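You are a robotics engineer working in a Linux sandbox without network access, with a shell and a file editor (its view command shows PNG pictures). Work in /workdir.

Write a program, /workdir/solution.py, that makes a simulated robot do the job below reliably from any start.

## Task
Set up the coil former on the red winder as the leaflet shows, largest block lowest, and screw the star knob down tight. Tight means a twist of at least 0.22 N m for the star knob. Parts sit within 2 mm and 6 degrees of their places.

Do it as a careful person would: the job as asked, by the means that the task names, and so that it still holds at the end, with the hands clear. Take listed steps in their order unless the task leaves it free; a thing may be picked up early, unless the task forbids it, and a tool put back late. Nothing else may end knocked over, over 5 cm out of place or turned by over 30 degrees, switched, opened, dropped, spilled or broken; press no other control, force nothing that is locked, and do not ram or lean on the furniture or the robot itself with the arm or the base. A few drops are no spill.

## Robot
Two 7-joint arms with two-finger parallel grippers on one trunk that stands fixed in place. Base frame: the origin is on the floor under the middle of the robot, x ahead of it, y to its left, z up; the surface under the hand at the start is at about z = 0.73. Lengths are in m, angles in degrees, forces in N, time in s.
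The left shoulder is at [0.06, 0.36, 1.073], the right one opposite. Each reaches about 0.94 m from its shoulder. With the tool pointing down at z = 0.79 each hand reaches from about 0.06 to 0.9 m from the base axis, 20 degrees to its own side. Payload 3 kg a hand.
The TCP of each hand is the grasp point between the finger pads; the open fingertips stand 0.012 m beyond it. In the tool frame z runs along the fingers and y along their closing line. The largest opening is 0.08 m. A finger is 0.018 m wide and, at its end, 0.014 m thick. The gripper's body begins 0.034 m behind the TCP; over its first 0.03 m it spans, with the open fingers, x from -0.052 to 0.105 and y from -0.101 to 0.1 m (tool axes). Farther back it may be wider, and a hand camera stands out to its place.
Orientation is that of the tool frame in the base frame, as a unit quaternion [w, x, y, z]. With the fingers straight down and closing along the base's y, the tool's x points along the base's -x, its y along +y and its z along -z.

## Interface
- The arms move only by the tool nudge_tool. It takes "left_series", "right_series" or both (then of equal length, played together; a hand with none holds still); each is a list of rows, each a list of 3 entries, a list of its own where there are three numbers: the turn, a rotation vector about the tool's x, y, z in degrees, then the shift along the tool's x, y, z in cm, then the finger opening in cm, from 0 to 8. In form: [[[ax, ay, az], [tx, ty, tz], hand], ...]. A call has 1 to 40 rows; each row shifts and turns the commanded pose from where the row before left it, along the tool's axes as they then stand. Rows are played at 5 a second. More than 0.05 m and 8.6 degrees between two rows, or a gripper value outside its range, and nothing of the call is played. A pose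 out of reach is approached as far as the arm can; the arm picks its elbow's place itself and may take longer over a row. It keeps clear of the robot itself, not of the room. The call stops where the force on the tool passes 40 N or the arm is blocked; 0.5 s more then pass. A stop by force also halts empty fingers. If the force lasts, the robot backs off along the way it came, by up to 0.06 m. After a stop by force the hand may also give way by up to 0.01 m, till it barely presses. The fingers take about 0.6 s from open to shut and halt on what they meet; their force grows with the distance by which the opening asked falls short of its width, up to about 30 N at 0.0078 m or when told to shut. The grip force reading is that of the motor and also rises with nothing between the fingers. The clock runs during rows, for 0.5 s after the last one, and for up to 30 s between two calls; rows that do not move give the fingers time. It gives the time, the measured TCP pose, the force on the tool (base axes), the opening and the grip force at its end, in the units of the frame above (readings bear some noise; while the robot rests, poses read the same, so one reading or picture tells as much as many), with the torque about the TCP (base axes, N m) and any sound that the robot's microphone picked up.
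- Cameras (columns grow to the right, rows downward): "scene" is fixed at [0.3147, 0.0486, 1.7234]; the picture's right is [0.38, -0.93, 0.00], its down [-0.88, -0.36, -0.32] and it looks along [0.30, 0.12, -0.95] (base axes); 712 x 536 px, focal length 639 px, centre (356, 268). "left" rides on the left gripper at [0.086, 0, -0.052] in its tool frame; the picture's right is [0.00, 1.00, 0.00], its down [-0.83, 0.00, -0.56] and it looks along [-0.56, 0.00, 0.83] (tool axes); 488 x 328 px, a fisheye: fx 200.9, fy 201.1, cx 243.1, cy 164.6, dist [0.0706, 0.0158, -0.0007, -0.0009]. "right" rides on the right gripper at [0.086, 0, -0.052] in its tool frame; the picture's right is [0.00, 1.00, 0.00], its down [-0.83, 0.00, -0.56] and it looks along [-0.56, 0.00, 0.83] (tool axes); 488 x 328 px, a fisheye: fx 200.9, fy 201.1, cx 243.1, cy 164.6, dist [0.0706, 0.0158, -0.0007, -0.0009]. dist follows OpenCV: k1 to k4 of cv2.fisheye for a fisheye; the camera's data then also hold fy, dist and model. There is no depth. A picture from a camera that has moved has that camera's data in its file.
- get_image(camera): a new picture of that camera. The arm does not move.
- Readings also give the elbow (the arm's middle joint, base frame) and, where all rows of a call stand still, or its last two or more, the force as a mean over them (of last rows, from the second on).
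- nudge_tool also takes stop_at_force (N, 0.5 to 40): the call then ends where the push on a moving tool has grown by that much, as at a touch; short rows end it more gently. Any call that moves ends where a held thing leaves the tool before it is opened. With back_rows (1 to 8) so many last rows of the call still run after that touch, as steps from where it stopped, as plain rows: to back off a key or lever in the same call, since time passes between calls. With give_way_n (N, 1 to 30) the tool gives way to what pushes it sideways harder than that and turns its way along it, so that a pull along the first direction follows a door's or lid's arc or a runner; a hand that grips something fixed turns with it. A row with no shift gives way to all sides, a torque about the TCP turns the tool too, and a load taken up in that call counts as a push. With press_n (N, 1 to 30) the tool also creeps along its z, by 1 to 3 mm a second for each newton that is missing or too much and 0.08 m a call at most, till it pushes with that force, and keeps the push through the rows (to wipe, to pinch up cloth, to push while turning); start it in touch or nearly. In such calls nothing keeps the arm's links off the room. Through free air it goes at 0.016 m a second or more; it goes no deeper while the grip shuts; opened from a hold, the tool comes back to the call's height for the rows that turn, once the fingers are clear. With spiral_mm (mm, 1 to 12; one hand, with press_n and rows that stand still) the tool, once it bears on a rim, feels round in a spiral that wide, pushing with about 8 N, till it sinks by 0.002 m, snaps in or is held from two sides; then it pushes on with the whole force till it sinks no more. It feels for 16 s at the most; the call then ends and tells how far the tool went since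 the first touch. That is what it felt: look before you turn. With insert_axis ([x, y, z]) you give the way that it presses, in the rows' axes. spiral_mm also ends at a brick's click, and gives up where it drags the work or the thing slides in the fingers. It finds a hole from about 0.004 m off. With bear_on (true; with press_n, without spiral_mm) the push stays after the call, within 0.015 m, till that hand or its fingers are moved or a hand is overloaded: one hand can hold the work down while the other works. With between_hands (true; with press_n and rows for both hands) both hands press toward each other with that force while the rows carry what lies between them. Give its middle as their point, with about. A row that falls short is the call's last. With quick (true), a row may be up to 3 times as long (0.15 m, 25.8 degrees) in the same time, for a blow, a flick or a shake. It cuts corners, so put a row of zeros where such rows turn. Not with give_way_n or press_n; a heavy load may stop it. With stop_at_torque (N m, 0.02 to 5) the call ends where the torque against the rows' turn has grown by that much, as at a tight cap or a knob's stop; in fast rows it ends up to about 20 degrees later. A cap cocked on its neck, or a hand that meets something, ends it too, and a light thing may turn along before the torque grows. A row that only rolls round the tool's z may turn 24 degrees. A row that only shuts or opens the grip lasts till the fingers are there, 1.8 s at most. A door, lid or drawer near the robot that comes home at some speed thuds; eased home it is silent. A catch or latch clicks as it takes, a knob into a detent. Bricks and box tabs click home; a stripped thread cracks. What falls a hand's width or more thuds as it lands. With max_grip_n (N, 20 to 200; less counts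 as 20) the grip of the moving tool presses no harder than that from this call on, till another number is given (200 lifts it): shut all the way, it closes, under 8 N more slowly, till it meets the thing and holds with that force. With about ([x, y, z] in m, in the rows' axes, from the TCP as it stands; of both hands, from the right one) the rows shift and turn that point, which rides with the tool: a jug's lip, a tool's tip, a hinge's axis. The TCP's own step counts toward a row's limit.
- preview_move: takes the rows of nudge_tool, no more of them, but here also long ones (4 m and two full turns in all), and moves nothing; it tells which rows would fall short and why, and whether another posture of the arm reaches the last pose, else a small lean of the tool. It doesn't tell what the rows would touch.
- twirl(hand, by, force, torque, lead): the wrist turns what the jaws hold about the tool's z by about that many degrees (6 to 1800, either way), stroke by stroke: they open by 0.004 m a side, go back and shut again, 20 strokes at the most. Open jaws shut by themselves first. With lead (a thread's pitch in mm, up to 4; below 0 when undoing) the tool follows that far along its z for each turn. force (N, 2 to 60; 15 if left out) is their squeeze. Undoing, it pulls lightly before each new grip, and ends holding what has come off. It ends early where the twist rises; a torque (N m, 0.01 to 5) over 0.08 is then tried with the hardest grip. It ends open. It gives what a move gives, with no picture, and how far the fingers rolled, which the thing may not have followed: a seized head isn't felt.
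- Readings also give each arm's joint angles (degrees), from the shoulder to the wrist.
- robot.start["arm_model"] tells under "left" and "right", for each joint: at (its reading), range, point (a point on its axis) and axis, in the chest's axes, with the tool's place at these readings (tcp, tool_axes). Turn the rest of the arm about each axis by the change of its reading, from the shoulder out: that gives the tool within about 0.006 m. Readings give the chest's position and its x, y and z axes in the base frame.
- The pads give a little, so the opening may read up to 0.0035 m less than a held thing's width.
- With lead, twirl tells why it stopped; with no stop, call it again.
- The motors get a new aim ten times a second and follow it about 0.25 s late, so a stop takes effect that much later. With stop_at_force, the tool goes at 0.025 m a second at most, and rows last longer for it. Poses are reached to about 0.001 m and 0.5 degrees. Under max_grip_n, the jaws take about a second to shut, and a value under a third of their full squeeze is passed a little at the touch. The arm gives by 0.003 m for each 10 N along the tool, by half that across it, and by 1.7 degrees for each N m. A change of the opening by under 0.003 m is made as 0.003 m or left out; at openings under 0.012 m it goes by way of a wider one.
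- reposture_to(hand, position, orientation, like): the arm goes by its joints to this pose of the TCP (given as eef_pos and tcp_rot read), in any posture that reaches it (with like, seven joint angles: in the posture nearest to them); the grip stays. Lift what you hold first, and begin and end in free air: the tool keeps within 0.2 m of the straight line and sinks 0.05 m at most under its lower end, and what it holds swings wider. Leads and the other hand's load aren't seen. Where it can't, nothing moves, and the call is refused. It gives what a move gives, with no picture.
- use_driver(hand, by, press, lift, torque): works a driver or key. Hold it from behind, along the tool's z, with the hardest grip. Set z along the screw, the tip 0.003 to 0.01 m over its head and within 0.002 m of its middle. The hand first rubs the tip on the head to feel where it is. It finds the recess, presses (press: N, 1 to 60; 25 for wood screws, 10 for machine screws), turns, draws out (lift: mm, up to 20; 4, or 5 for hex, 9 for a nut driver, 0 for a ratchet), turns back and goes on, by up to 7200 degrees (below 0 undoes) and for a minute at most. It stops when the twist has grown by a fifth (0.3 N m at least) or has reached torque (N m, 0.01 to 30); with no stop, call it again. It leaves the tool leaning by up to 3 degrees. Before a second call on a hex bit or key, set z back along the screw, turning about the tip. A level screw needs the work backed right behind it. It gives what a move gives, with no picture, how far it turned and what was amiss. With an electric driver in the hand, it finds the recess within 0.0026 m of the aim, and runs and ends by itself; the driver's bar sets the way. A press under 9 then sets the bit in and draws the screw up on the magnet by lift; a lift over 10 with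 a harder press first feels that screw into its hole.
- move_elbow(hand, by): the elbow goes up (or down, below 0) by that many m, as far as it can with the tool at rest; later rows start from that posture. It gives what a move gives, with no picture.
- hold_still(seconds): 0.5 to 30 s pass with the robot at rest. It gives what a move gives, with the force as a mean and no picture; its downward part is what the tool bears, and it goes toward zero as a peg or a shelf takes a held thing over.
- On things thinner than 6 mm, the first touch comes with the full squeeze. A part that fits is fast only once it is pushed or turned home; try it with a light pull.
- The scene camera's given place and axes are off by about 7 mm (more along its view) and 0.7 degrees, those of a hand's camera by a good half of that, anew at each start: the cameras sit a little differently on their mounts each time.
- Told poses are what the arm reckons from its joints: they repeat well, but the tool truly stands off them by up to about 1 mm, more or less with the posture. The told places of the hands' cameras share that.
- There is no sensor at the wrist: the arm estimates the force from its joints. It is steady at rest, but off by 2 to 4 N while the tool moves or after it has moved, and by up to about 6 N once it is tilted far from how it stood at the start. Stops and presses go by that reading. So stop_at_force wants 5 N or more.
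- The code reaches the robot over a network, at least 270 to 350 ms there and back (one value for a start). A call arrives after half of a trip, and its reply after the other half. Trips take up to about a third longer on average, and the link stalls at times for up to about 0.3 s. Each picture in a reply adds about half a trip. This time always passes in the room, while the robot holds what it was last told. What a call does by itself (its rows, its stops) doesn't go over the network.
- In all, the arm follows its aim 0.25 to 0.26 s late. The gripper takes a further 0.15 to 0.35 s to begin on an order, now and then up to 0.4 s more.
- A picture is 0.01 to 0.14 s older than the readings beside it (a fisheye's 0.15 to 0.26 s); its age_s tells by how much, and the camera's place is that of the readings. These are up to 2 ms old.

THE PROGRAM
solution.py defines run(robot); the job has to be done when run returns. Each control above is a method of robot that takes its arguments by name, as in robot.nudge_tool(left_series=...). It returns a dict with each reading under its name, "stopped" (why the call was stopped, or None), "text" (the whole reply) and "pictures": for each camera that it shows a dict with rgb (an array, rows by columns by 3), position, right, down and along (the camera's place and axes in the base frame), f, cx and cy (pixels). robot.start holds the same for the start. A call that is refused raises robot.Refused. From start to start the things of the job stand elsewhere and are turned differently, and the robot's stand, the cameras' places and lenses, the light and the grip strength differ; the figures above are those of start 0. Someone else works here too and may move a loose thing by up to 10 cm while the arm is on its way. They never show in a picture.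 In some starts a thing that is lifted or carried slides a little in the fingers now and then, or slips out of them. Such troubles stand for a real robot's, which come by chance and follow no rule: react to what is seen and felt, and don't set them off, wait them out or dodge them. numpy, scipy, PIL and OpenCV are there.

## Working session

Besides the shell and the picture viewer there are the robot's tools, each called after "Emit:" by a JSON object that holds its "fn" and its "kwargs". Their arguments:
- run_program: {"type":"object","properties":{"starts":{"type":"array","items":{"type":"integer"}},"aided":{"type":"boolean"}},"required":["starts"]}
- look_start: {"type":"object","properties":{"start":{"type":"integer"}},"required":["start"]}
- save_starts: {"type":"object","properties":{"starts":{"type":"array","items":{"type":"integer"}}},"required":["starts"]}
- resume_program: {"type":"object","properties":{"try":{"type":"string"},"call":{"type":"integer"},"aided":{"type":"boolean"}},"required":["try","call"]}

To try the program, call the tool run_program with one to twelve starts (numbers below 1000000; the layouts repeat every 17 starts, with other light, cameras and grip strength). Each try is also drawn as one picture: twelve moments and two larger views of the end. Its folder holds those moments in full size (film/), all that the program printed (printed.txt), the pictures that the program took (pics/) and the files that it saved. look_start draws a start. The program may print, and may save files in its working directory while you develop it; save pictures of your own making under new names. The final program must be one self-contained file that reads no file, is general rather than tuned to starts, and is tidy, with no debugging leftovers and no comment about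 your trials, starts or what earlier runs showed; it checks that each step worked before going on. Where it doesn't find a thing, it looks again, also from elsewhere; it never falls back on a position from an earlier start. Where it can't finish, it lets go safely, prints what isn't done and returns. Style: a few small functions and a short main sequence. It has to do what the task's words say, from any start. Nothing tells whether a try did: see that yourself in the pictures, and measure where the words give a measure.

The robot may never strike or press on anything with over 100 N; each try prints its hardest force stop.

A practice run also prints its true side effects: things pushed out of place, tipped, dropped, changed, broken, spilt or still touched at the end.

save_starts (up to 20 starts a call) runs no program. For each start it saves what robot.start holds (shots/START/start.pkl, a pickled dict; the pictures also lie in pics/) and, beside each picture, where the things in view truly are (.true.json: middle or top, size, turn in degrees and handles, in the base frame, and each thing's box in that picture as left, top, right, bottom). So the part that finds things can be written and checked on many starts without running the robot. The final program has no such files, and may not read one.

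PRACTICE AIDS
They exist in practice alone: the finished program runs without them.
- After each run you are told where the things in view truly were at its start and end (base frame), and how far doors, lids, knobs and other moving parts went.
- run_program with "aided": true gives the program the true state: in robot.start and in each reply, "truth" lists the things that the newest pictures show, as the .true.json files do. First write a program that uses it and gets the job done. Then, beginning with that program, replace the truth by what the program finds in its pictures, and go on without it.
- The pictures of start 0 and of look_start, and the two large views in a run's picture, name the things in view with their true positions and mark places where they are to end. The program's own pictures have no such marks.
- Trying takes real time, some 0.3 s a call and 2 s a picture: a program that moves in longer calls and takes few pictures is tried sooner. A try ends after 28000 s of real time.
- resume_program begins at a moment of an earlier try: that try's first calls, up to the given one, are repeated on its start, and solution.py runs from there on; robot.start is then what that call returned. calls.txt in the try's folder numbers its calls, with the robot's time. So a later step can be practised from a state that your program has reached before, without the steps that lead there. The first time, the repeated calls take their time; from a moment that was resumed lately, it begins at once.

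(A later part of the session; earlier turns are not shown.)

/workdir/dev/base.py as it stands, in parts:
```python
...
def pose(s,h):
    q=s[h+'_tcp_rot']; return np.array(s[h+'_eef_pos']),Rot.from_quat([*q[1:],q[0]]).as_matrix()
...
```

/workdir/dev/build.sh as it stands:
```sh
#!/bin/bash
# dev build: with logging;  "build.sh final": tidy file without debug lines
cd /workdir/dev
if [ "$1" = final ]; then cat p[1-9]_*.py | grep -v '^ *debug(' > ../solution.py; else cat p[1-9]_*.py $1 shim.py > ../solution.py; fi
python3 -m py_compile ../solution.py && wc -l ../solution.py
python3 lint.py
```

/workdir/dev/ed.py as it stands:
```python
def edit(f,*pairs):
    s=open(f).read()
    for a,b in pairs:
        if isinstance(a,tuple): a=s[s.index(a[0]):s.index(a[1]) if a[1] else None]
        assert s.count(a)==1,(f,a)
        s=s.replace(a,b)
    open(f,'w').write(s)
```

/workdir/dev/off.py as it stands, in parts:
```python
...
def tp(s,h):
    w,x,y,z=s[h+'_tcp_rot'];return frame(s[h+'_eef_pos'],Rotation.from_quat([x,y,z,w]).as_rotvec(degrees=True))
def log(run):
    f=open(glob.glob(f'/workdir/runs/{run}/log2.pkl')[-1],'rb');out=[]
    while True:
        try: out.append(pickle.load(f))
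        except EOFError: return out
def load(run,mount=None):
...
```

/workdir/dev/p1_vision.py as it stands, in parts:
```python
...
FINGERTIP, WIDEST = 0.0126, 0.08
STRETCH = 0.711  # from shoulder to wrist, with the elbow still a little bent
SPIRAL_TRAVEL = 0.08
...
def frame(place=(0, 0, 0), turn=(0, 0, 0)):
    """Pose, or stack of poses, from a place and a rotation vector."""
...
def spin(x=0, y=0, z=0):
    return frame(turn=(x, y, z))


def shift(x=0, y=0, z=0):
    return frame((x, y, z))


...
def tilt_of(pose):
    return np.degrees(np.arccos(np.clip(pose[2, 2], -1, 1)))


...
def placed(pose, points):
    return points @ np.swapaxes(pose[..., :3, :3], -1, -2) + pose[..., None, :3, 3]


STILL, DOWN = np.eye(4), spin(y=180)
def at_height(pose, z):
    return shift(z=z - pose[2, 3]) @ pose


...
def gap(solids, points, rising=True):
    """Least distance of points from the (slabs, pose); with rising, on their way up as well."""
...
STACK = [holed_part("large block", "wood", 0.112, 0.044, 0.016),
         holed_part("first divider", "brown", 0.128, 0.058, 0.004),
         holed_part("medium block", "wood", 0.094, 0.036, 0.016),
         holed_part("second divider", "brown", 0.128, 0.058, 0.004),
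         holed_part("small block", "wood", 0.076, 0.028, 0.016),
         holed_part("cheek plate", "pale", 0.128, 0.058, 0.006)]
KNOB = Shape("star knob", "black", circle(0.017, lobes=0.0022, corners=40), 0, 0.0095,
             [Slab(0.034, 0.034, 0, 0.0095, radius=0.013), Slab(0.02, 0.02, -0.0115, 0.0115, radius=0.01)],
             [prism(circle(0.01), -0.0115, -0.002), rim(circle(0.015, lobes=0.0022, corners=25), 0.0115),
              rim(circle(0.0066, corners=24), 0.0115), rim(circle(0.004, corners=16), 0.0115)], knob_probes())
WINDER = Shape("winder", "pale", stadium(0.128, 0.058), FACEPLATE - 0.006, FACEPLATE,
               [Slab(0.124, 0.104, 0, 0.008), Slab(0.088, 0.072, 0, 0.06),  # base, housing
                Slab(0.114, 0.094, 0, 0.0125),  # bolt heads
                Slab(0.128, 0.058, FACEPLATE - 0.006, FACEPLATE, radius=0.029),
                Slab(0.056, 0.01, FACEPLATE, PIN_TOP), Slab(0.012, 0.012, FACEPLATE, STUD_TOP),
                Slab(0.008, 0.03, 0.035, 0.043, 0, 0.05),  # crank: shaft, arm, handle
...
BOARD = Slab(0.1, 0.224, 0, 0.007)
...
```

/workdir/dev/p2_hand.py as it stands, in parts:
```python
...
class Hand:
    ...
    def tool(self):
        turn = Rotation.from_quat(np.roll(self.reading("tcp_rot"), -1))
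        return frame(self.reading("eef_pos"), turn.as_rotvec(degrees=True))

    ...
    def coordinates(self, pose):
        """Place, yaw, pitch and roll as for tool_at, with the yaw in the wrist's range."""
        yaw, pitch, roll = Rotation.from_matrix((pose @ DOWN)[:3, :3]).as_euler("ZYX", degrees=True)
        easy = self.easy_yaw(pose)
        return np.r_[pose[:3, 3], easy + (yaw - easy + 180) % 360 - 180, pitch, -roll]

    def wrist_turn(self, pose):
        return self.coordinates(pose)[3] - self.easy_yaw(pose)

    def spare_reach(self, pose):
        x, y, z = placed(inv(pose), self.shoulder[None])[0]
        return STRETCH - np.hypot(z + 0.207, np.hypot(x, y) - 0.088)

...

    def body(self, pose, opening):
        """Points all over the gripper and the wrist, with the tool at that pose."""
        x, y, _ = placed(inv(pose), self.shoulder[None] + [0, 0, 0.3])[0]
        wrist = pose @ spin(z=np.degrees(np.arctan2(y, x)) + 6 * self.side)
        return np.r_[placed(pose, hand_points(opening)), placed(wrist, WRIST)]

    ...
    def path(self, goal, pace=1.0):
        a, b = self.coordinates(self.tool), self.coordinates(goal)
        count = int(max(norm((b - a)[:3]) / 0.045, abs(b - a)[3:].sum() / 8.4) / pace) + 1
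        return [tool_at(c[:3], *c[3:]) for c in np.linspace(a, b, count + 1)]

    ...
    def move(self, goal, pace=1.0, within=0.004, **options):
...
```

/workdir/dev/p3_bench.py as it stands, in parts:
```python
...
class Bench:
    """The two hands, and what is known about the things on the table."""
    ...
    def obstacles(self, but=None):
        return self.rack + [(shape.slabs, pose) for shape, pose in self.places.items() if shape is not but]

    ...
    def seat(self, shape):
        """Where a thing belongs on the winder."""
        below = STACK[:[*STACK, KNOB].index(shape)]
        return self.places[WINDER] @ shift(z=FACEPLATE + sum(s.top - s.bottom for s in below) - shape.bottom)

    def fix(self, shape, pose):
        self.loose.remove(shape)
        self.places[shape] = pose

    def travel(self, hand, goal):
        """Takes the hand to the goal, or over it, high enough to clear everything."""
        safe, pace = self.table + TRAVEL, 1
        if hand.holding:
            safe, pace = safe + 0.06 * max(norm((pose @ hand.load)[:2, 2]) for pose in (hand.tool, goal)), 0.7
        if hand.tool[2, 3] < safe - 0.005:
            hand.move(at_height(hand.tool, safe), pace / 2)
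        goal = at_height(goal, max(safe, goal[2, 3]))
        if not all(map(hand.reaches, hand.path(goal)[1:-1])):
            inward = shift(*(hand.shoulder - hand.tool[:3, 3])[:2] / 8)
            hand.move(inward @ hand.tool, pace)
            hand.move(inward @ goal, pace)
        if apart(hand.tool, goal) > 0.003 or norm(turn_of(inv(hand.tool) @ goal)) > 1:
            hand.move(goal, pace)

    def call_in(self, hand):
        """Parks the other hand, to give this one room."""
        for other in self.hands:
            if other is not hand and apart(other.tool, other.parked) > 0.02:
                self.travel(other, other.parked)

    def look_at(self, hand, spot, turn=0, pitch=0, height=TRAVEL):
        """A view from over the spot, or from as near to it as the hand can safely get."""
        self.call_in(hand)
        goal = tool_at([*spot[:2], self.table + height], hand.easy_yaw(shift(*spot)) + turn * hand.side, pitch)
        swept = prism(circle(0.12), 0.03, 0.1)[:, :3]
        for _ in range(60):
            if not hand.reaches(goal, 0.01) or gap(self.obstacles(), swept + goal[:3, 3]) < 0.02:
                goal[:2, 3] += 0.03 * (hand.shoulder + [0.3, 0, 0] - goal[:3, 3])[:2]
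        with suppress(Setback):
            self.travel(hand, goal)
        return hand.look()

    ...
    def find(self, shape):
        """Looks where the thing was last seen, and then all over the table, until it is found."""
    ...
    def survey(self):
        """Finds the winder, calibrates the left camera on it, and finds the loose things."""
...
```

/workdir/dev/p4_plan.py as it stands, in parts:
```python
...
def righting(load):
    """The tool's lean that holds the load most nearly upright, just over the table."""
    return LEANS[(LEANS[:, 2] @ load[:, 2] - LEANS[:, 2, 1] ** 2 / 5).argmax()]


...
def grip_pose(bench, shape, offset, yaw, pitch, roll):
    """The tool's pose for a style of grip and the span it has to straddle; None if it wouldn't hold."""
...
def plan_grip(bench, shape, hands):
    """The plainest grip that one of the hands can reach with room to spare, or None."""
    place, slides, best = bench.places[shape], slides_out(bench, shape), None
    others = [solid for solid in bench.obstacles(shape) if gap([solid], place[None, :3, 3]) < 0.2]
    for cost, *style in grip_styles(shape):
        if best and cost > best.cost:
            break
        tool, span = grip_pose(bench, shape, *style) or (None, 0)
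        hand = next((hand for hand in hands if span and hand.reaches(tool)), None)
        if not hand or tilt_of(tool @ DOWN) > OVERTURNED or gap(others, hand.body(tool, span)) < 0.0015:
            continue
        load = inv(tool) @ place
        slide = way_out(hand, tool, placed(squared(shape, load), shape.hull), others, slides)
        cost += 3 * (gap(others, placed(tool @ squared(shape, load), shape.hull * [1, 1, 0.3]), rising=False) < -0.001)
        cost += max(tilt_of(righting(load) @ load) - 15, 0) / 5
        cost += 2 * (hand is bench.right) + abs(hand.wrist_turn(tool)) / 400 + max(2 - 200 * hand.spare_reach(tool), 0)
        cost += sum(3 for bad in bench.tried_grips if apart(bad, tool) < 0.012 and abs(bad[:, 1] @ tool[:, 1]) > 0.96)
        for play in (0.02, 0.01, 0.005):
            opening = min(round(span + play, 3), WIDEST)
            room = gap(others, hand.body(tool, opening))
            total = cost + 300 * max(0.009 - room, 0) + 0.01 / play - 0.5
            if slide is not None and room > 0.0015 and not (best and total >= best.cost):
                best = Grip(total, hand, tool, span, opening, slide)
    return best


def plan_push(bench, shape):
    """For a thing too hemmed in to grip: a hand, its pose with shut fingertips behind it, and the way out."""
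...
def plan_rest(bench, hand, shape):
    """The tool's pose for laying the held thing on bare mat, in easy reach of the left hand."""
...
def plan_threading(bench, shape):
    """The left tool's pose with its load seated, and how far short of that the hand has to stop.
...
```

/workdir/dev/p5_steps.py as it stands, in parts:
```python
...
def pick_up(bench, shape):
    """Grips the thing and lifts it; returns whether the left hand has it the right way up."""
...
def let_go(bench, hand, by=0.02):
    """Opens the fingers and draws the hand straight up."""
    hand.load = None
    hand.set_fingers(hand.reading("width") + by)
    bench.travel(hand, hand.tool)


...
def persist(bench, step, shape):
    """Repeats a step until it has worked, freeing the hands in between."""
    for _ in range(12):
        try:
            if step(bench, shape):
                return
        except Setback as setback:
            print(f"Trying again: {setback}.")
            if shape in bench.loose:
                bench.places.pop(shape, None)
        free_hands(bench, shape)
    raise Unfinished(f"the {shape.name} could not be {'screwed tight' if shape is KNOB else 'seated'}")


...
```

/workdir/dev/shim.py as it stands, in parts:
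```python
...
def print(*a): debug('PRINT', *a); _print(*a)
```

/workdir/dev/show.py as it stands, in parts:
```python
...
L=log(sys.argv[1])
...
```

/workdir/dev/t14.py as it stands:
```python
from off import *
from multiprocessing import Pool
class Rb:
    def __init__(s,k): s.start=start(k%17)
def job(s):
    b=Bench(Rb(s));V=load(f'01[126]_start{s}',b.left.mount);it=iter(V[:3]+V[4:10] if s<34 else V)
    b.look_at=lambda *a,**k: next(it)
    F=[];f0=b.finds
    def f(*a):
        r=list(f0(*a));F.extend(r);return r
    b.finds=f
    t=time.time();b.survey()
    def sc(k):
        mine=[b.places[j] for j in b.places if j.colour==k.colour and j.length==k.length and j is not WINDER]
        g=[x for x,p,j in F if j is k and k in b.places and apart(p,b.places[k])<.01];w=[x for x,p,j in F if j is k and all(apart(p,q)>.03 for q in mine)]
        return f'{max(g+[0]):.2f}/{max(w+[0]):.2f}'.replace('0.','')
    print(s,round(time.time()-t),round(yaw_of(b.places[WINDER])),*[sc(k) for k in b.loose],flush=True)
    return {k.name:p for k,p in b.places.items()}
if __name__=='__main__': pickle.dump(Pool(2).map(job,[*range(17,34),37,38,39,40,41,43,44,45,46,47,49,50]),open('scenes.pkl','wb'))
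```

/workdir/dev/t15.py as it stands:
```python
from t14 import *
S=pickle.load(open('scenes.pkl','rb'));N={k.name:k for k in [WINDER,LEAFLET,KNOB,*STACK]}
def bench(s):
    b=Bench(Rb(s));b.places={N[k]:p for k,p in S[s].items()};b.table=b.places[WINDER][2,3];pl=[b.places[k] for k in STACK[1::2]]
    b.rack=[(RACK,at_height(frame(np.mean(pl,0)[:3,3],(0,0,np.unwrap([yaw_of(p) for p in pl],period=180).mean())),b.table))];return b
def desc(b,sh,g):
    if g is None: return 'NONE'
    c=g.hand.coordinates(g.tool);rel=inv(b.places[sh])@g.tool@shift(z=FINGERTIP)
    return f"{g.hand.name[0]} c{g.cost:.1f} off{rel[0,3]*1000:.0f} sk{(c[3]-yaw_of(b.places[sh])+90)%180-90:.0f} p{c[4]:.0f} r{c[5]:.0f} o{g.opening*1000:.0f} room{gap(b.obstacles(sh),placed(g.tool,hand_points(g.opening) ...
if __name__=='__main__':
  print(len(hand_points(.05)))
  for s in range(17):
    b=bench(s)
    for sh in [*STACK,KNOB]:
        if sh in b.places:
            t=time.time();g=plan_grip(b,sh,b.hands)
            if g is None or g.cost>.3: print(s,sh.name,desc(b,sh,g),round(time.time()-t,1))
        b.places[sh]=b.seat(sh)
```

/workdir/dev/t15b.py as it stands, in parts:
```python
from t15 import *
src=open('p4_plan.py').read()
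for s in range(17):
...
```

View /workdir/runs/026_start73/film.png

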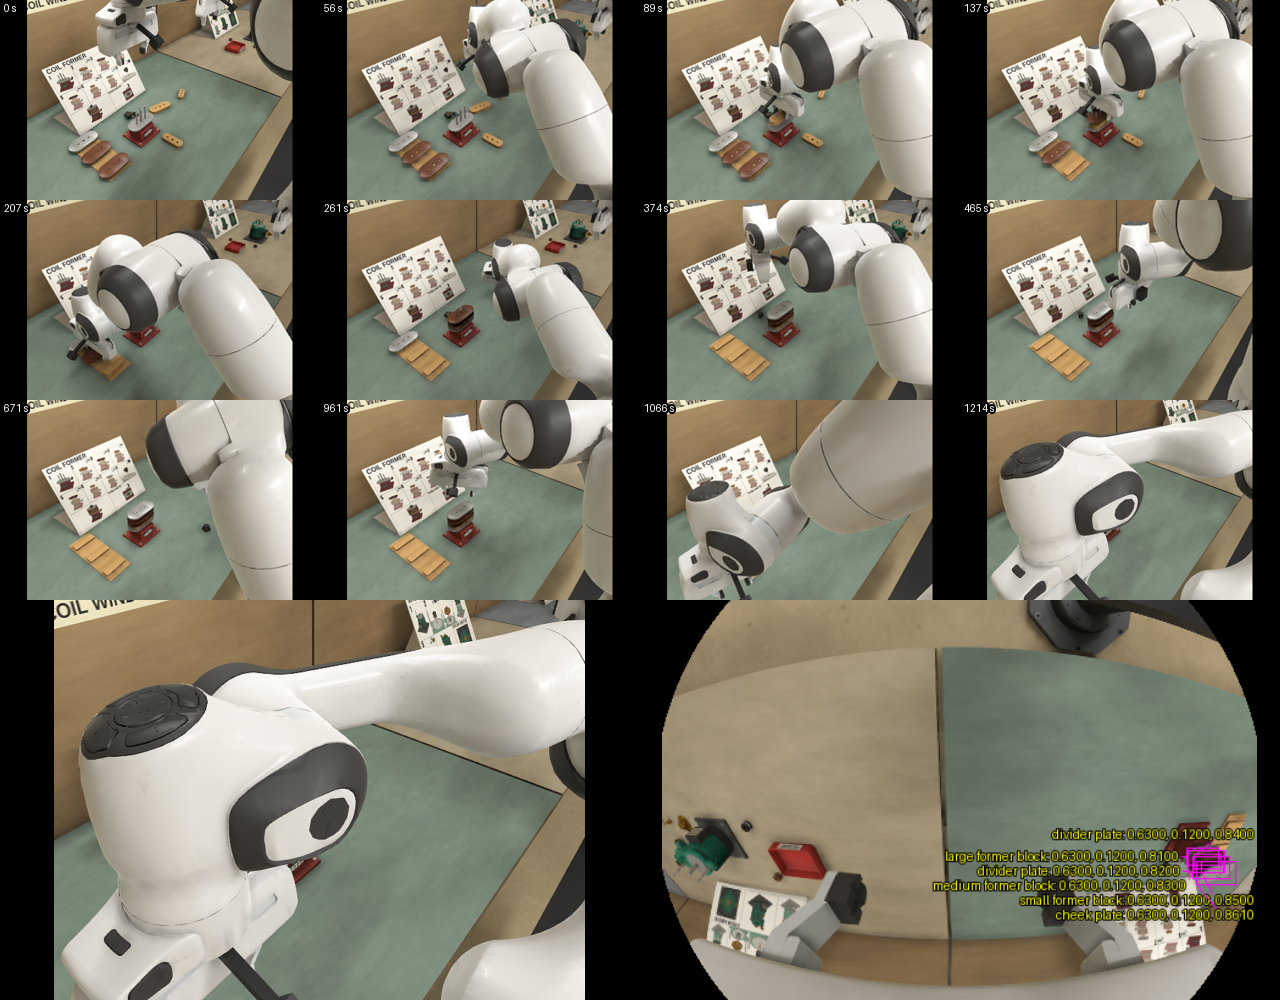

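```bash
cd /workdir/dev; cat show.py | head -30; python3 - <<'EOF'
import pickle
f=open('../runs/026_start73/log2.pkl','rb');L=[]
try:
    while 1:
        n,k,o=pickle.load(f)
        if isinstance(o,dict): o.pop('pictures',None)
        L.append((n,k,o))
except EOFError: pass
for j in L[0][2]['arm_model']['left']['joints'] if 'joints' in L[0][2]['arm_model']['left'] else L[0][2]['arm_model']['left'].items(): print(j)
print({k:v for k,v in L[0][2]['arm_model']['left'].items() if k!='joints'})
for i in [*range(329,345),*range(361,366)]:
    n,k,o=L[i]
    if n!='get_image': print(i,len(k.get('left_series',[])),o['left_eef_pos'],o['left_joint angles'],o['left_width'],[l for l in o['text'].split('\n') if 'short' in l or 'limit' in l][:1])
EOF
```

```text
import sys
from off import *
L=log(sys.argv[1])
for i in range(int(sys.argv[2]),min(int(sys.argv[3])+1,len(L))):
    n,kw,r=L[i];h='right' if 'right_series' in kw else 'left'
    if n=='get_image' or isinstance(r,str): print(i,n,r if isinstance(r,str) else '');continue
    rows=kw.get(h+'_series',[]);t=tp(r,h)
    print(i,n[:5],h[0],len(rows),np.sum([x[1] for x in rows],0) if rows else '',{k:v for k,v in kw.items() if 'series' not in k and k!='insert_axis'} or '',r['time'],sp(t@DOWN),'F',r[h+'_contact_force'],'M',r[h+'_moment'],r[h+'_width'],(r['stopped'] or '')[:int(sys.argv[4]) if len(sys.argv)>4 else 60])
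('at', [12.81, -1.81, 5.23, 110.71, 0.2, 71.09, 17.93])
('range', [[-164.0, 164.0], [-99.0, 99.0], [-164.0, 164.0], [6.0, 174.0], [-164.0, 164.0], [-33.0, 179.0], [-209.0, 119.0]])
('point', [[0.06, 0.36, 0.0], [0.06, 0.36, 0.0], [0.0503, 0.3622, 0.3158], [0.1287, 0.3367, 0.3184], [0.4996, 0.2161, 0.272], [0.4996, 0.2161, 0.272], [0.5833, 0.1889, 0.165]])
('axis', [[0.0, 0.0, -1.0], [0.2217, 0.9751, 0.0], [0.0307, -0.007, -0.9995], [0.3096, 0.9509, 0.0029], [-0.8998, 0.292, 0.3241], [0.3085, 0.9512, -0.0005], [0.0001, 0.0005, 1.0]])
('slides', [False, False, False, False, False, False, False])
('tcp', [0.5833, 0.1888, 0.065])
('tool_axes', [[-1.0, 0.0007, 0.0001], [0.0007, 1.0, -0.0005], [-0.0001, -0.0005, -1.0]])
{'at': [12.81, -1.81, 5.23, 110.71, 0.2, 71.09, 17.93], 'range': [[-164.0, 164.0], [-99.0, 99.0], [-164.0, 164.0], [6.0, 174.0], [-164.0, 164.0], [-33.0, 179.0], [-209.0, 119.0]], 'point': [[0.06, 0.36, 0.0], [0.06, 0.36, 0.0], [0.0503, 0.3622, 0.3158], [0.1287, 0.3367, 0.3184], [0.4996, 0.2161, 0.272], [0.4996, 0.2161, 0.272], [0.5833, 0.1889, 0.165]], 'axis': [[0.0, 0.0, -1.0], [0.2217, 0.9751, 0.0], [0.0307, -0.007, -0.9995], [0.3096, 0.9509, 0.0029], [-0.8998, 0.292, 0.3241], [0.3085, 0.9512, -0.0005], [0.0001, 0.0005, 1.0]], 'slides': [False, False, False, False, False, False, False], 'tcp': [0.5833, 0.1888, 0.065], 'tool_axes': [[-1.0, 0.0007, 0.0001], [0.0007, 1.0, -0.0005], [-0.0001, -0.0005, -1.0]]}
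329 13 [0.4647, 0.4495, 0.9717] [9.7, -15.5, -22.6, 150.7, -9.2, 43.9, -91.1] 0.0347 []
330 11 [0.451, 0.4699, 0.9705] [31.3, -33.4, -58.0, 172.2, 5.3, -4.0, -115.2] 0.0347 []
331 9 [0.4493, 0.4699, 0.8298] [85.3, -43.7, -118.3, 167.5, 2.8, -33.3, -131.2] 0.0347 ['left hand out of reach, approached as far as the arm can: row 7 (row 7: joint 6 at its end (1 is at the shoulder); short by 0.004 m and 0.0 degrees)']
332 3 [0.4499, 0.4706, 0.8259] [85.5, -44.1, -118.9, 166.9, 2.6, -32.3, -131.7] 0.0347 ['left hand out of reach, approached as far as the arm can: row 1 (row 1: joint 6 at its end (1 is at the shoulder); short by 0.008 m and 0.0 degrees)']
333 2 [0.45, 0.4711, 0.8237] [85.9, -44.4, -119.5, 166.8, 2.5, -32.6, -131.9] 0.0347 ['left hand out of reach, approached as far as the arm can: row 1 (row 1: joint 6 at its end (1 is at the shoulder); short by 0.019 m and 1.0 degrees)']
334 9 [0.4492, 0.4707, 0.9367] [44.5, -31.7, -74.3, 172.4, -0.1, -11.3, -115.3] 0.0347 []
335 7 [0.4507, 0.4701, 0.8252] [85.5, -44.8, -118.3, 166.8, 4.4, -32.6, -133.3] 0.0347 ['left hand out of reach, approached as far as the arm can: row 6 (row 6: joint 6 at its end (1 is at the shoulder); short by 0.02 m and 0.0 degrees)']
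336 2 [0.4503, 0.4694, 0.8232] [85.8, -45.3, -118.9, 166.7, 4.2, -33.0, -133.5] 0.0347 ['left hand out of reach, approached as far as the arm can: row 1 (row 1: joint 6 at its end (1 is at the shoulder); short by 0.017 m and 0.0 degrees)']
337 2 [0.4496, 0.4704, 0.82] [85.9, -45.8, -119.6, 166.5, 3.6, -32.8, -134.1] 0.0347 ['left hand out of reach, approached as far as the arm can: row 1 (row 1: joint 6 at its end (1 is at the shoulder); short by 0.015 m and 1.0 degrees)']
338 9 [0.4493, 0.4702, 0.9365] [45.0, -32.3, -74.4, 172.4, 1.8, -11.2, -117.2] 0.0347 []
339 7 [0.4501, 0.4701, 0.822] [86.1, -44.9, -119.5, 166.6, 3.1, -32.6, -133.0] 0.0347 ['left hand out of reach, approached as far as the arm can: row 6 (row 6: joint 6 at its end (1 is at the shoulder); short by 0.017 m and 0.0 degrees)']
340 2 [0.4503, 0.4701, 0.8197] [86.4, -45.4, -120.1, 166.4, 3.0, -32.8, -133.3] 0.0347 ['left hand out of reach, approached as far as the arm can: row 1 (row 1: joint 6 at its end (1 is at the shoulder); short by 0.014 m and 1.0 degrees)']
341 2 [0.4495, 0.4699, 0.8179] [85.7, -47.1, -119.1, 166.3, 5.7, -33.2, -136.5] 0.0347 ['left hand out of reach, approached as far as the arm can: row 1 (row 1: joint 6 at its end (1 is at the shoulder); short by 0.012 m and 1.0 degrees)']
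342 4 [0.4496, 0.4698, 0.8177] [85.6, -47.0, -119.1, 166.3, 5.5, -32.9, -136.6] 0.0546 []
343 6 [0.4493, 0.4705, 0.9249] [50.0, -32.3, -78.9, 172.0, 4.9, -13.2, -121.2] 0.0546 []
344 14 [0.4492, 0.4705, 0.9445] [33.9, -19.5, -52.3, 152.9, -22.9, 41.6, -133.5] 0.0546 []
362 16 [0.2957, 0.3844, 0.9454] [-62.5, -98.7, 69.3, 173.8, 69.4, 101.6, 2.5] 0.0577 ['left hand out of reach, approached as far as the arm can: row 3 (row 3: joint 2, 4 at its end (1 is at the shoulder); short by 0.004 m and 8.0 degrees)']
363 14 [0.2964, 0.385, 0.944] [-62.4, -98.3, 69.7, 173.8, 69.6, 101.0, -9.0] 0.0577 ['left hand out of reach, approached as far as the arm can: row 2 (row 2: joint 2, 4 at its end (1 is at the shoulder); short by 0.003 m and 4.0 degrees)']
364 12 [0.2961, 0.3849, 0.9427] [-62.4, -98.8, 70.2, 173.8, 69.9, 101.4, -19.9] 0.0577 ['left hand out of reach, approached as far as the arm can: row 2 (row 2: joint 2, 4 at its end (1 is at the shoulder); short by 0.003 m and 5.0 degrees)']
365 23 [0.2972, 0.384, 0.9468] [-62.0, -98.6, 69.2, 173.7, 69.2, 100.9, -121.2] 0.0577 ['left hand out of reach, approached as far as the arm can: row 14 (row 14: joint 2, 4 at its end (1 is at the shoulder); short by 0.003 m and 8.0 degrees)']
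```

```bash
cd /workdir/runs; for f in $(grep -l "left the tool" */debug.txt); do echo "$f: $(grep -B4 'nudge_tool.*left the tool' $f | grep -E 'confirm|left the tool' | sed -E 's/^([0-9]+) confirm ([a-z]+ [a-z]+).*/\2/; s/.*(row [0-9]+).*/(\1)/' | tr '\n' ' ')"; done; cd ../dev; cat > t49.py <<'EOF'
from t14 import *
import glob,re
R=[]
for d in sorted(glob.glob('../runs/02[2-6]_*')):
    try: L=log(d.split('/')[-1])
    except Exception as e: continue
    ch=L[0][2]['chest position']
    for i,(n,k,o) in enumerate(L):
        if n!='nudge_tool' or isinstance(o,str): continue
        h='left' if 'left_series' in k else 'right';t=tp(o,h);sh=np.add(ch,[.06,.36 if h=='left' else -.36,0])
        why=re.findall(r'out of reach.*?\(row \d+: ([^(;]*)',o['text'])
        R.append((d[8:],i,h,t,sh,o[h+'_joint angles'],why[0] if why else ''))
pickle.dump(R,open('joints.pkl','wb'))
EOF
python3 t49.py; cat > t50.py <<'EOF'
from t14 import *
R=pickle.load(open('joints.pkl','rb'));A=[]
for d,i,h,t,sh,q,why in R:
    x,y,z=placed(inv(t),sh[None])[0];out,back=np.hypot(x,y)-.088,-z-.207;D=np.hypot(out,back)
    q6=np.degrees(np.arctan2(out,back)-np.arccos(np.clip((D*D+.0476)/(.7856*D),-1,1)))-12.1
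    A.append((q6,q[5],D,q[3]))
    if why: print(d,i,h,t[:3,3].round(2),round(tilt_of(t@DOWN)),'D',round(D,3),'q6',round(q6),np.round(q).astype(int).tolist(),why[:30]) if (d,i-1) not in S else 0;S.add((d,i))
    if not A[1:]: S=set()
A=np.array(A);print(np.percentile(A[:,1]-A[:,0],[0,1,50,99,100]),np.percentile(A[:,0],[0,.1,1,5]),np.percentile(A[:,2],[0,.1,1,5]))
EOF
python3 t50.py
```

```text
016_start39/debug.txt: star knob (row 5) 
022_start19/debug.txt: first divider (row 3) 
022_start22/debug.txt: cheek plate (row 10) 
023_start22/debug.txt: first divider (row 8) 
023_start29/debug.txt: (row 6) second divider (row 4) star knob (row 4) 
024_start18/debug.txt: first divider (row 11) 
024_start24/debug.txt: second divider (row 25) 
026_start73/debug.txt: star knob (row 4) star knob (row 4) 
022_start20 97 left [0.85 0.1  0.92] 25 D 0.718 q6 71 [21, 73, 9, 27, -34, 76, -98] the arm is stretched
024_start25 217 left [0.84 0.46 0.94] 5 D 0.719 q6 88 [-7, 70, -4, 26, 6, 90, 30] the arm is stretched
024_start25 226 left [0.84 0.46 0.94] 5 D 0.719 q6 88 [-7, 68, -3, 28, 4, 89, 30] the arm is stretched
024_start25 235 left [0.84 0.46 0.94] 5 D 0.719 q6 88 [-7, 68, -3, 29, 5, 88, 30] the arm is stretched
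024_start25 244 left [0.84 0.46 0.94] 5 D 0.719 q6 87 [-7, 70, -4, 25, 5, 90, 30] the arm is stretched
024_start25 253 left [0.84 0.46 0.94] 5 D 0.72 q6 89 [-7, 70, -4, 26, 5, 90, 30] the arm is stretched
024_start25 262 left [0.84 0.46 0.94] 5 D 0.719 q6 87 [-8, 71, -2, 24, 3, 91, 30] the arm is stretched
024_start25 271 left [0.84 0.46 0.94] 5 D 0.718 q6 86 [-7, 66, -2, 32, 4, 87, 32] the arm is stretched
024_start25 280 left [0.84 0.46 0.94] 5 D 0.719 q6 87 [-7, 68, -3, 28, 5, 88, 30] the arm is stretched
024_start25 289 left [0.84 0.46 0.94] 5 D 0.719 q6 89 [-7, 70, -4, 26, 6, 90, 34] the arm is stretched
024_start25 298 left [0.84 0.46 0.94] 5 D 0.719 q6 88 [-8, 70, -1, 25, 3, 90, 30] the arm is stretched
024_start25 307 left [0.84 0.46 0.94] 5 D 0.719 q6 86 [-8, 71, -1, 23, 3, 90, 34] the arm is stretched
026_start73 331 left [0.45 0.47 0.83] 41 D 0.25 q6 -33 [85, -44, -118, 168, 3, -33, -131] joint 6 at its end 
026_start73 335 left [0.45 0.47 0.83] 41 D 0.253 q6 -33 [86, -45, -118, 167, 4, -33, -133] joint 6 at its end 
026_start73 339 left [0.45 0.47 0.82] 41 D 0.255 q6 -33 [86, -45, -120, 167, 3, -33, -133] joint 6 at its end 
026_start73 350 left [0.3  0.39 0.95] 0 D 0.173 q6 50 [-64, -99, 69, 174, 70, 101, -188] joint 2, 4 at its end 
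026_start73 355 left [0.3  0.38 0.95] 1 D 0.174 q6 52 [-63, -99, 68, 174, 69, 102, -92] joint 2, 4 at its end 
026_start73 358 left [0.3  0.38 0.95] 1 D 0.174 q6 52 [-63, -99, 68, 174, 69, 102, -58] joint 2, 4 at its end 
026_start73 360 left [0.3  0.38 0.95] 1 D 0.174 q6 52 [-63, -99, 69, 174, 69, 102, 18] joint 2, 4 at its end 
026_start73 362 left [0.3  0.38 0.95] 1 D 0.174 q6 52 [-62, -99, 69, 174, 69, 102, 2] joint 2, 4 at its end 
026_start73 369 left [0.3  0.38 0.95] 1 D 0.174 q6 52 [-62, -99, 69, 174, 69, 102, -133] joint 2, 4 at its end 
026_start73 373 left [0.3  0.38 0.95] 1 D 0.174 q6 53 [-63, -99, 68, 174, 69, 102, -82] joint 2, 4 at its end 
026_start73 377 left [0.3  0.38 0.95] 1 D 0.173 q6 52 [-63, -99, 69, 174, 69, 102, -20] joint 2, 4 at its end 
026_start73 382 left [0.29 0.38 0.95] 1 D 0.174 q6 53 [-62, -98, 68, 174, 68, 102, -192] joint 2, 4 at its end 
026_start73 384 left [0.3  0.38 0.95] 1 D 0.175 q6 53 [-63, -99, 68, 174, 68, 102, -125] joint 2, 4 at its end 
026_start73 388 left [0.29 0.38 0.95] 1 D 0.174 q6 53 [-63, -99, 68, 174, 68, 102, -89] joint 2, 4 at its end 
026_start73 392 left [0.3  0.38 0.95] 1 D 0.172 q6 52 [-63, -99, 69, 174, 69, 102, -41] joint 2, 4 at its end 
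026_start73 399 left [0.3  0.38 0.95] 1 D 0.174 q6 52 [-62, -99, 69, 174, 69, 102, -138] joint 2, 4 at its end 
026_start73 403 left [0.29 0.38 0.95] 1 D 0.173 q6 53 [-63, -99, 68, 174, 69, 102, -90] joint 2, 4 at its end 
026_start73 407 left [0.3  0.38 0.95] 1 D 0.173 q6 52 [-63, -99, 69, 174, 69, 102, -44] joint 2, 4 at its end 
[-2.25 -0.12  0.68 35.21 57.65] [-33.31 -32.46   0.25  18.09] [0.17 0.17 0.27 0.36]
```

```bash
cd /workdir/dev; cat > e.py <<'EOF'
from ed import edit
edit('p1_vision.py',
("STRETCH = 0.711  # from shoulder to wrist, with the elbow still a little bent",
 "UPPER_ARM, FOREARM = 0.327, 0.393\nFOLDED, STRETCHED = 0.21, 0.711  # from shoulder to wrist, a little short of the elbow's stops"))
edit('p2_hand.py',
(("    def spare_reach(","    def body("),'''    def shoulder_from_wrist(self, pose):
        """The way from the wrist joint to the shoulder: its length, and its angle with the back of the tool."""
        x, y, z = placed(inv(pose), self.shoulder[None])[0]
        aside, back = np.hypot(x, y) - 0.088, -z - 0.207
        return np.hypot(aside, back), np.arctan2(aside, back)

    def spare_reach(self, pose):
        return STRETCHED - self.shoulder_from_wrist(pose)[0]

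    def reaches(self, pose, spare=0.0):
        """Whether the arm's joints allow the pose and the way down to it."""
        length, angle = self.shoulder_from_wrist(pose)
        overhead, _ = self.shoulder_from_wrist(at_height(pose, max(pose[2, 3], self.shoulder[2] - 0.2)))
        if overhead < FOLDED or length > STRETCHED - spare:
            return False
        bend = angle - np.arccos((length ** 2 + FOREARM ** 2 - UPPER_ARM ** 2) / (2 * length * FOREARM))
        outward = (pose[:3, 3] - self.shoulder)[:2]  # pointing far that way brings the wrist down
        return (np.degrees(bend) > -13 and abs(self.wrist_turn(pose)) < 150
                and pose[:2, 2] @ outward < 0.6 * norm(outward))

'''))
edit('p3_bench.py',
("if not all(map(hand.reaches, hand.path(goal)[1:-1])):","if min(map(hand.spare_reach, hand.path(goal)[1:-1]), default=1) < 0:"),
("hand.shoulder + [0.3, 0, 0]","hand.shoulder + [0.36, 0, 0]"))
edit('p4_plan.py',
("LEANS[:, 2, 1] ** 2 / 5","LEANS[:, 2, 1] ** 2 / 2"),
('''        cost += max(tilt_of(righting(load) @ load) - 15, 0) / 5
''','''        lean = righting(load)  # rolled far to a side, the hand cannot set its load down low
        cost += max(tilt_of(lean @ load) - 15, 0) / 5 + 20 * max(abs(lean[2, 1]) - 0.25, 0)
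'''))
EOF
python3 e.py; ./build.sh; git status 2>/dev/null | head -1; cat drops.py; cat t32.py | head -30
```

```text
1228 ../solution.py
unused [] long []


# ---- recovery test: opens the fingers at a random moment of the carry
_rng = np.random.default_rng(); _left = {}
_glide = Hand.glide
_persist = persist
_cur = [None]
def persist(bench, step, shape):
    _cur[0] = shape; _left[shape] = _rng.uniform(0.03, 0.42) if _rng.random() < (1 if shape is KNOB else .6) else 99
    _persist(bench, step, shape)
def _g(self, goal, pace=1.0, **options):
    d = apart(self.tool, goal); s = _cur[0]
    if self.holding and not options:
        over = norm(goal[:2, 3] - self.tool[:2, 3]) < .01 and goal[2, 3] < self.tool[2, 3] - .01 and goal[2, 3] > .87
        if _left[s] < d or (over and _left[s] < .1):
            a, b = self.coordinates(self.tool), self.coordinates(goal); c = a + (b - a) * (_left[s] / d % 1); _left[s] = 99
            _glide(self, tool_at(c[:3], *c[3:]), pace)
            self.set_fingers(self.reading("width") + .008); self.set_fingers(0); self.load = None
            print("DROP", s.name, c[:3].round(2))
            self.reply = dict(self.reply, stopped="test drop"); return True
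        _left[s] -= d
    return _glide(self, goal, pace, **options)
Hand.glide = _g
from dr import *
from t15 import desc
out={}
for i in eval(sys.argv[1]):
    c=D[i];b,sh,V=case(c);t=time.process_time()
    b.search(V,[LEAFLET]);s,p=b.likeliest(sh,V);ok=apart(p,c['true'])<.02;t1=time.process_time()
    b.places[sh]=p;g=plan_grip(b,sh,b.hands) if ok else None
    if ok: out[i]={k.name:q for k,q in b.places.items()}
    b.places[sh]=c['true'];fr=b.is_free;b.is_free=lambda q:apart(q,c['true'])>.04 and fr(q);s2,p2=b.likeliest(sh,V)
    print(i,sh.name[:6],f'{s:.2f} d{apart(p,c["true"])*1000:.0f} t{tilt_of(p):.0f}',desc(b,sh,g) if ok else '',f'| false {s2:.2f}',p2[:3,3] if s2>.6 else '',flush=True)
pickle.dump(out,open(sys.argv[2],'wb'))
```

```bash
cd /workdir/dev; cat > t51.py <<'EOF'
from t15 import *
def case(k):
    rng=np.random.default_rng(k);b=bench(k%17);b.overviews=[type('V',(),{'share':lambda *a:1})()]
    for sh in STACK: b.fix(sh,b.seat(sh))
    t=[50,90,160][k%3]
    while 1:
        p=frame((rng.uniform(.27,.86),rng.uniform(-.35,.6),0),(0,0,rng.uniform(0,360)))@spin(x=t)@spin(z=rng.uniform(0,72));p=shift(z=b.table-placed(p,KNOB.hull)[:,2].min())@p
        if gap(b.obstacles(KNOB)+[([BOARD],b.rack[0][1])],placed(p,KNOB.hull),False)>.001: break
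    b.places[KNOB]=p;return b,t
def job(k):
    b,t=case(k);g=plan_grip(b,KNOB,b.hands);p=b.places[KNOB]
    if not g:
        try: h,_,w=plan_push(b,KNOB);r='push'
        except Setback: r='NONE'
        print(k,t,p[:2,3].round(2).tolist(),((p-b.places[WINDER])[:2,3]*1000).round(),r,flush=True);return (t,np.nan,np.nan,np.nan)
    g.hand.load=inv(g.tool)@p;lean=righting(g.hand.load);tool=plan_rest(b,g.hand,KNOB)
    return t,tilt_of(tool@g.hand.load),abs(g.hand.coordinates(tool)[5]),(placed(tool@g.hand.load,KNOB.hull)[:,2].min()-b.table)*1000
if __name__=='__main__':
    R=np.array(Pool(2).map(job,range(150),1))
    for t in (50,90,160): print(t,np.nanpercentile(R[R[:,0]==t,1:],[10,50,75,90,100],axis=0).T.round())
EOF
time python3 t51.py
```

```text
50 [[13. 13. 13. 14. 26.]
 [13. 18. 18. 18. 26.]
 [ 2. 10. 11. 11. 13.]]
90 [[14. 14. 18. 31. 47.]
 [ 0.  0.  0. 22. 40.]
 [ 2.  2.  2.  5. 27.]]
160 [[ 70.  70.  70.  77. 107.]
 [ 40.  40.  40.  40.  40.]
 [ 17.  18.  18.  19.  20.]]
real	3m13.621s
user	6m19.453s
sys	0m0.195s
```

```bash
cd /workdir/dev; sed -i 's/+ 20 \* max(abs(lean\[2, 1\]) - 0.25, 0)/+ 8 * abs(lean[2, 1])/' p4_plan.py; ./build.sh; cat > t52.py <<'EOF'
from t51 import *
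b,t=case(2);p=b.places[KNOB];print(p[:3,3],t)
for yaw in (90,270,0,180,54):
  for pitch in (-32,-24,-12,0):
    g=grip_pose(b,KNOB,0,yaw,pitch,0)
    if g: load=inv(g[0])@p;l=righting(load);print(yaw,pitch,b.left.coordinates(l)[4:].round(),round(tilt_of(l@load)),g[1],(load[:3,3]*1000).round())
    else: print(yaw,pitch,None)
for k in (0,1,2,3,5):
    b,t=case(k);g=plan_grip(b,KNOB,b.hands);load=inv(g.tool)@b.places[KNOB];print(t,desc(b,KNOB,g),b.left.coordinates(righting(load))[4:].round())
EOF
python3 t52.py
```

```text
1228 ../solution.py
unused [] long []
[ 0.42 -0.07  0.75] 160
90 -32 None
90 -24 [ 56. -40.] 74 0.036 [-6.  1.  3.]
90 -12 [56. 40.] 86 0.036 [-4.  1. -0.]
90 0 [56. 40.] 97 0.036 [-2.  1. -3.]
270 -32 None
270 -24 [ 56. -40.] 112 0.036 [-3. -1.  1.]
270 -12 [ 56. -40.] 123 0.036 [-1. -1. -1.]
270 0 [-24. -40.] 121 0.036 [ 2. -1. -3.]
0 -32 None
0 -24 [56. 40.] 86 0.037 [-5.  2.  2.]
0 -12 [56. 40.] 96 0.037 [-3.  2. -0.]
0 0 [56. 40.] 106 0.037 [ 0.  2. -3.]
180 -32 None
180 -24 [ 56. -40.] 86 0.037 [-5. -2.  2.]
180 -12 [ 56. -40.] 96 0.037 [-3. -2. -0.]
180 0 [ 56. -40.] 106 0.037 [ 0. -2. -3.]
54 -32 None
54 -24 [56. 40.] 74 0.037 [-6.  0.  3.]
54 -12 [56. 40.] 85 0.037 [-4.  0. -0.]
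54 0 [56. 40.] 96 0.037 [-1.  0. -3.]
50 l c1.1 off1 sk89 p8 r-0 o55 room109 sl[0. 0.] [-24.  -0.]
90 l c4.4 off-10 sk72 p-16 r-0 o57 room10 sl[0. 0.] [56. 22.]
160 l c15.8 off-1 sk60 p-28 r-0 o57 room185 sl[0. 0.] [56. 40.]
50 l c0.3 off-7 sk60 p-0 r-0 o56 room390 sl[0. 0.] [50. -0.]
160 l c15.7 off-0 sk-35 p-28 r0 o58 room21 sl[0. 0.] [ 56. -40.]
```

```bash
cd /workdir/dev; sed -i 's/8 \* abs(lean\[2, 1\])/8 * abs(lean[1, 2])/; s/LEANS\[:, 2, 1\] \*\* 2/LEANS[:, 1, 2] ** 2/' p4_plan.py; ./build.sh; python3 t52.py | tail -5; sed -i 's/range(150)/range(60)/' t51.py; python3 t51.py
cat > drops3.py <<'EOF'


# ---- recovery test: the knob alone, dropped again and again during the carry
_rng = np.random.default_rng()
def _get(bench, shape):
    bench.find(shape)
    return pick_up(bench, shape) and plan_threading(bench, shape)
def run(robot):
    bench = Bench(robot); bench.survey(); hand = bench.left
    for shape in STACK: persist(bench, stack, shape)
    for n in range(4):
        persist(bench, _get, KNOB)
        seat = bench.seat(KNOB); goal = hand.tool.copy(); u = _rng.uniform(0, .9) * (_rng.random() < .7)
        goal[:2, 3] += u * (seat - goal)[:2, 3]; hand.move(goal, .7)
        low = at_height(goal, bench.table + _rng.uniform(.08, .14))
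        if gap(bench.obstacles(), hand.body(low, .05) - [0, 0, .02]) > .015: hand.move(low, .5)
        print("DROP", n, hand.tool[:3, 3].round(2), hand.reply["time"])
        let_go(bench, hand, .008); bench.last_seen[KNOB] = hand.tool[:3, 3]
    persist(bench, screw_tight, KNOB); bench.call_in(None)
EOF
./build.sh drops3.py
```

```text
1228 ../solution.py
unused [] long []
50 l c1.1 off1 sk89 p8 r-0 o55 room109 sl[0. 0.] [-24.  -0.]
90 l c4.9 off-10 sk72 p-20 r-0 o57 room8 sl[0. 0.] [56.  8.]
160 l c14.2 off1 sk-84 p-28 r0 o56 room203 sl[0. 0.] [56. -0.]
50 l c0.3 off-7 sk60 p-0 r-0 o56 room390 sl[0. 0.] [50. -0.]
160 l c14.1 off-0 sk-71 p-28 r-0 o57 room46 sl[0. 0.] [56. -0.]
50 [[ 0.  0. 14. 17. 26.]
 [ 0.  0.  0.  7. 14.]
 [ 2.  2.  2.  3.  8.]]
90 [[14. 14. 16. 23. 34.]
 [ 0.  0.  0.  8.  8.]
 [ 2.  2.  2.  2.  2.]]
160 [[ 76.  76.  78.  79. 116.]
 [  0.   0.   2.  10.  16.]
 [  2.   2.   2.   2.   2.]]
1247 ../solution.py
unused [] long []
```

```bash
cd /workdir/dev; sed -i 's/for _ in range(12):/for _ in range(20):/' p5_steps.py; ./build.sh drops3.py
```

```text
1247 ../solution.py
unused [] long []
```

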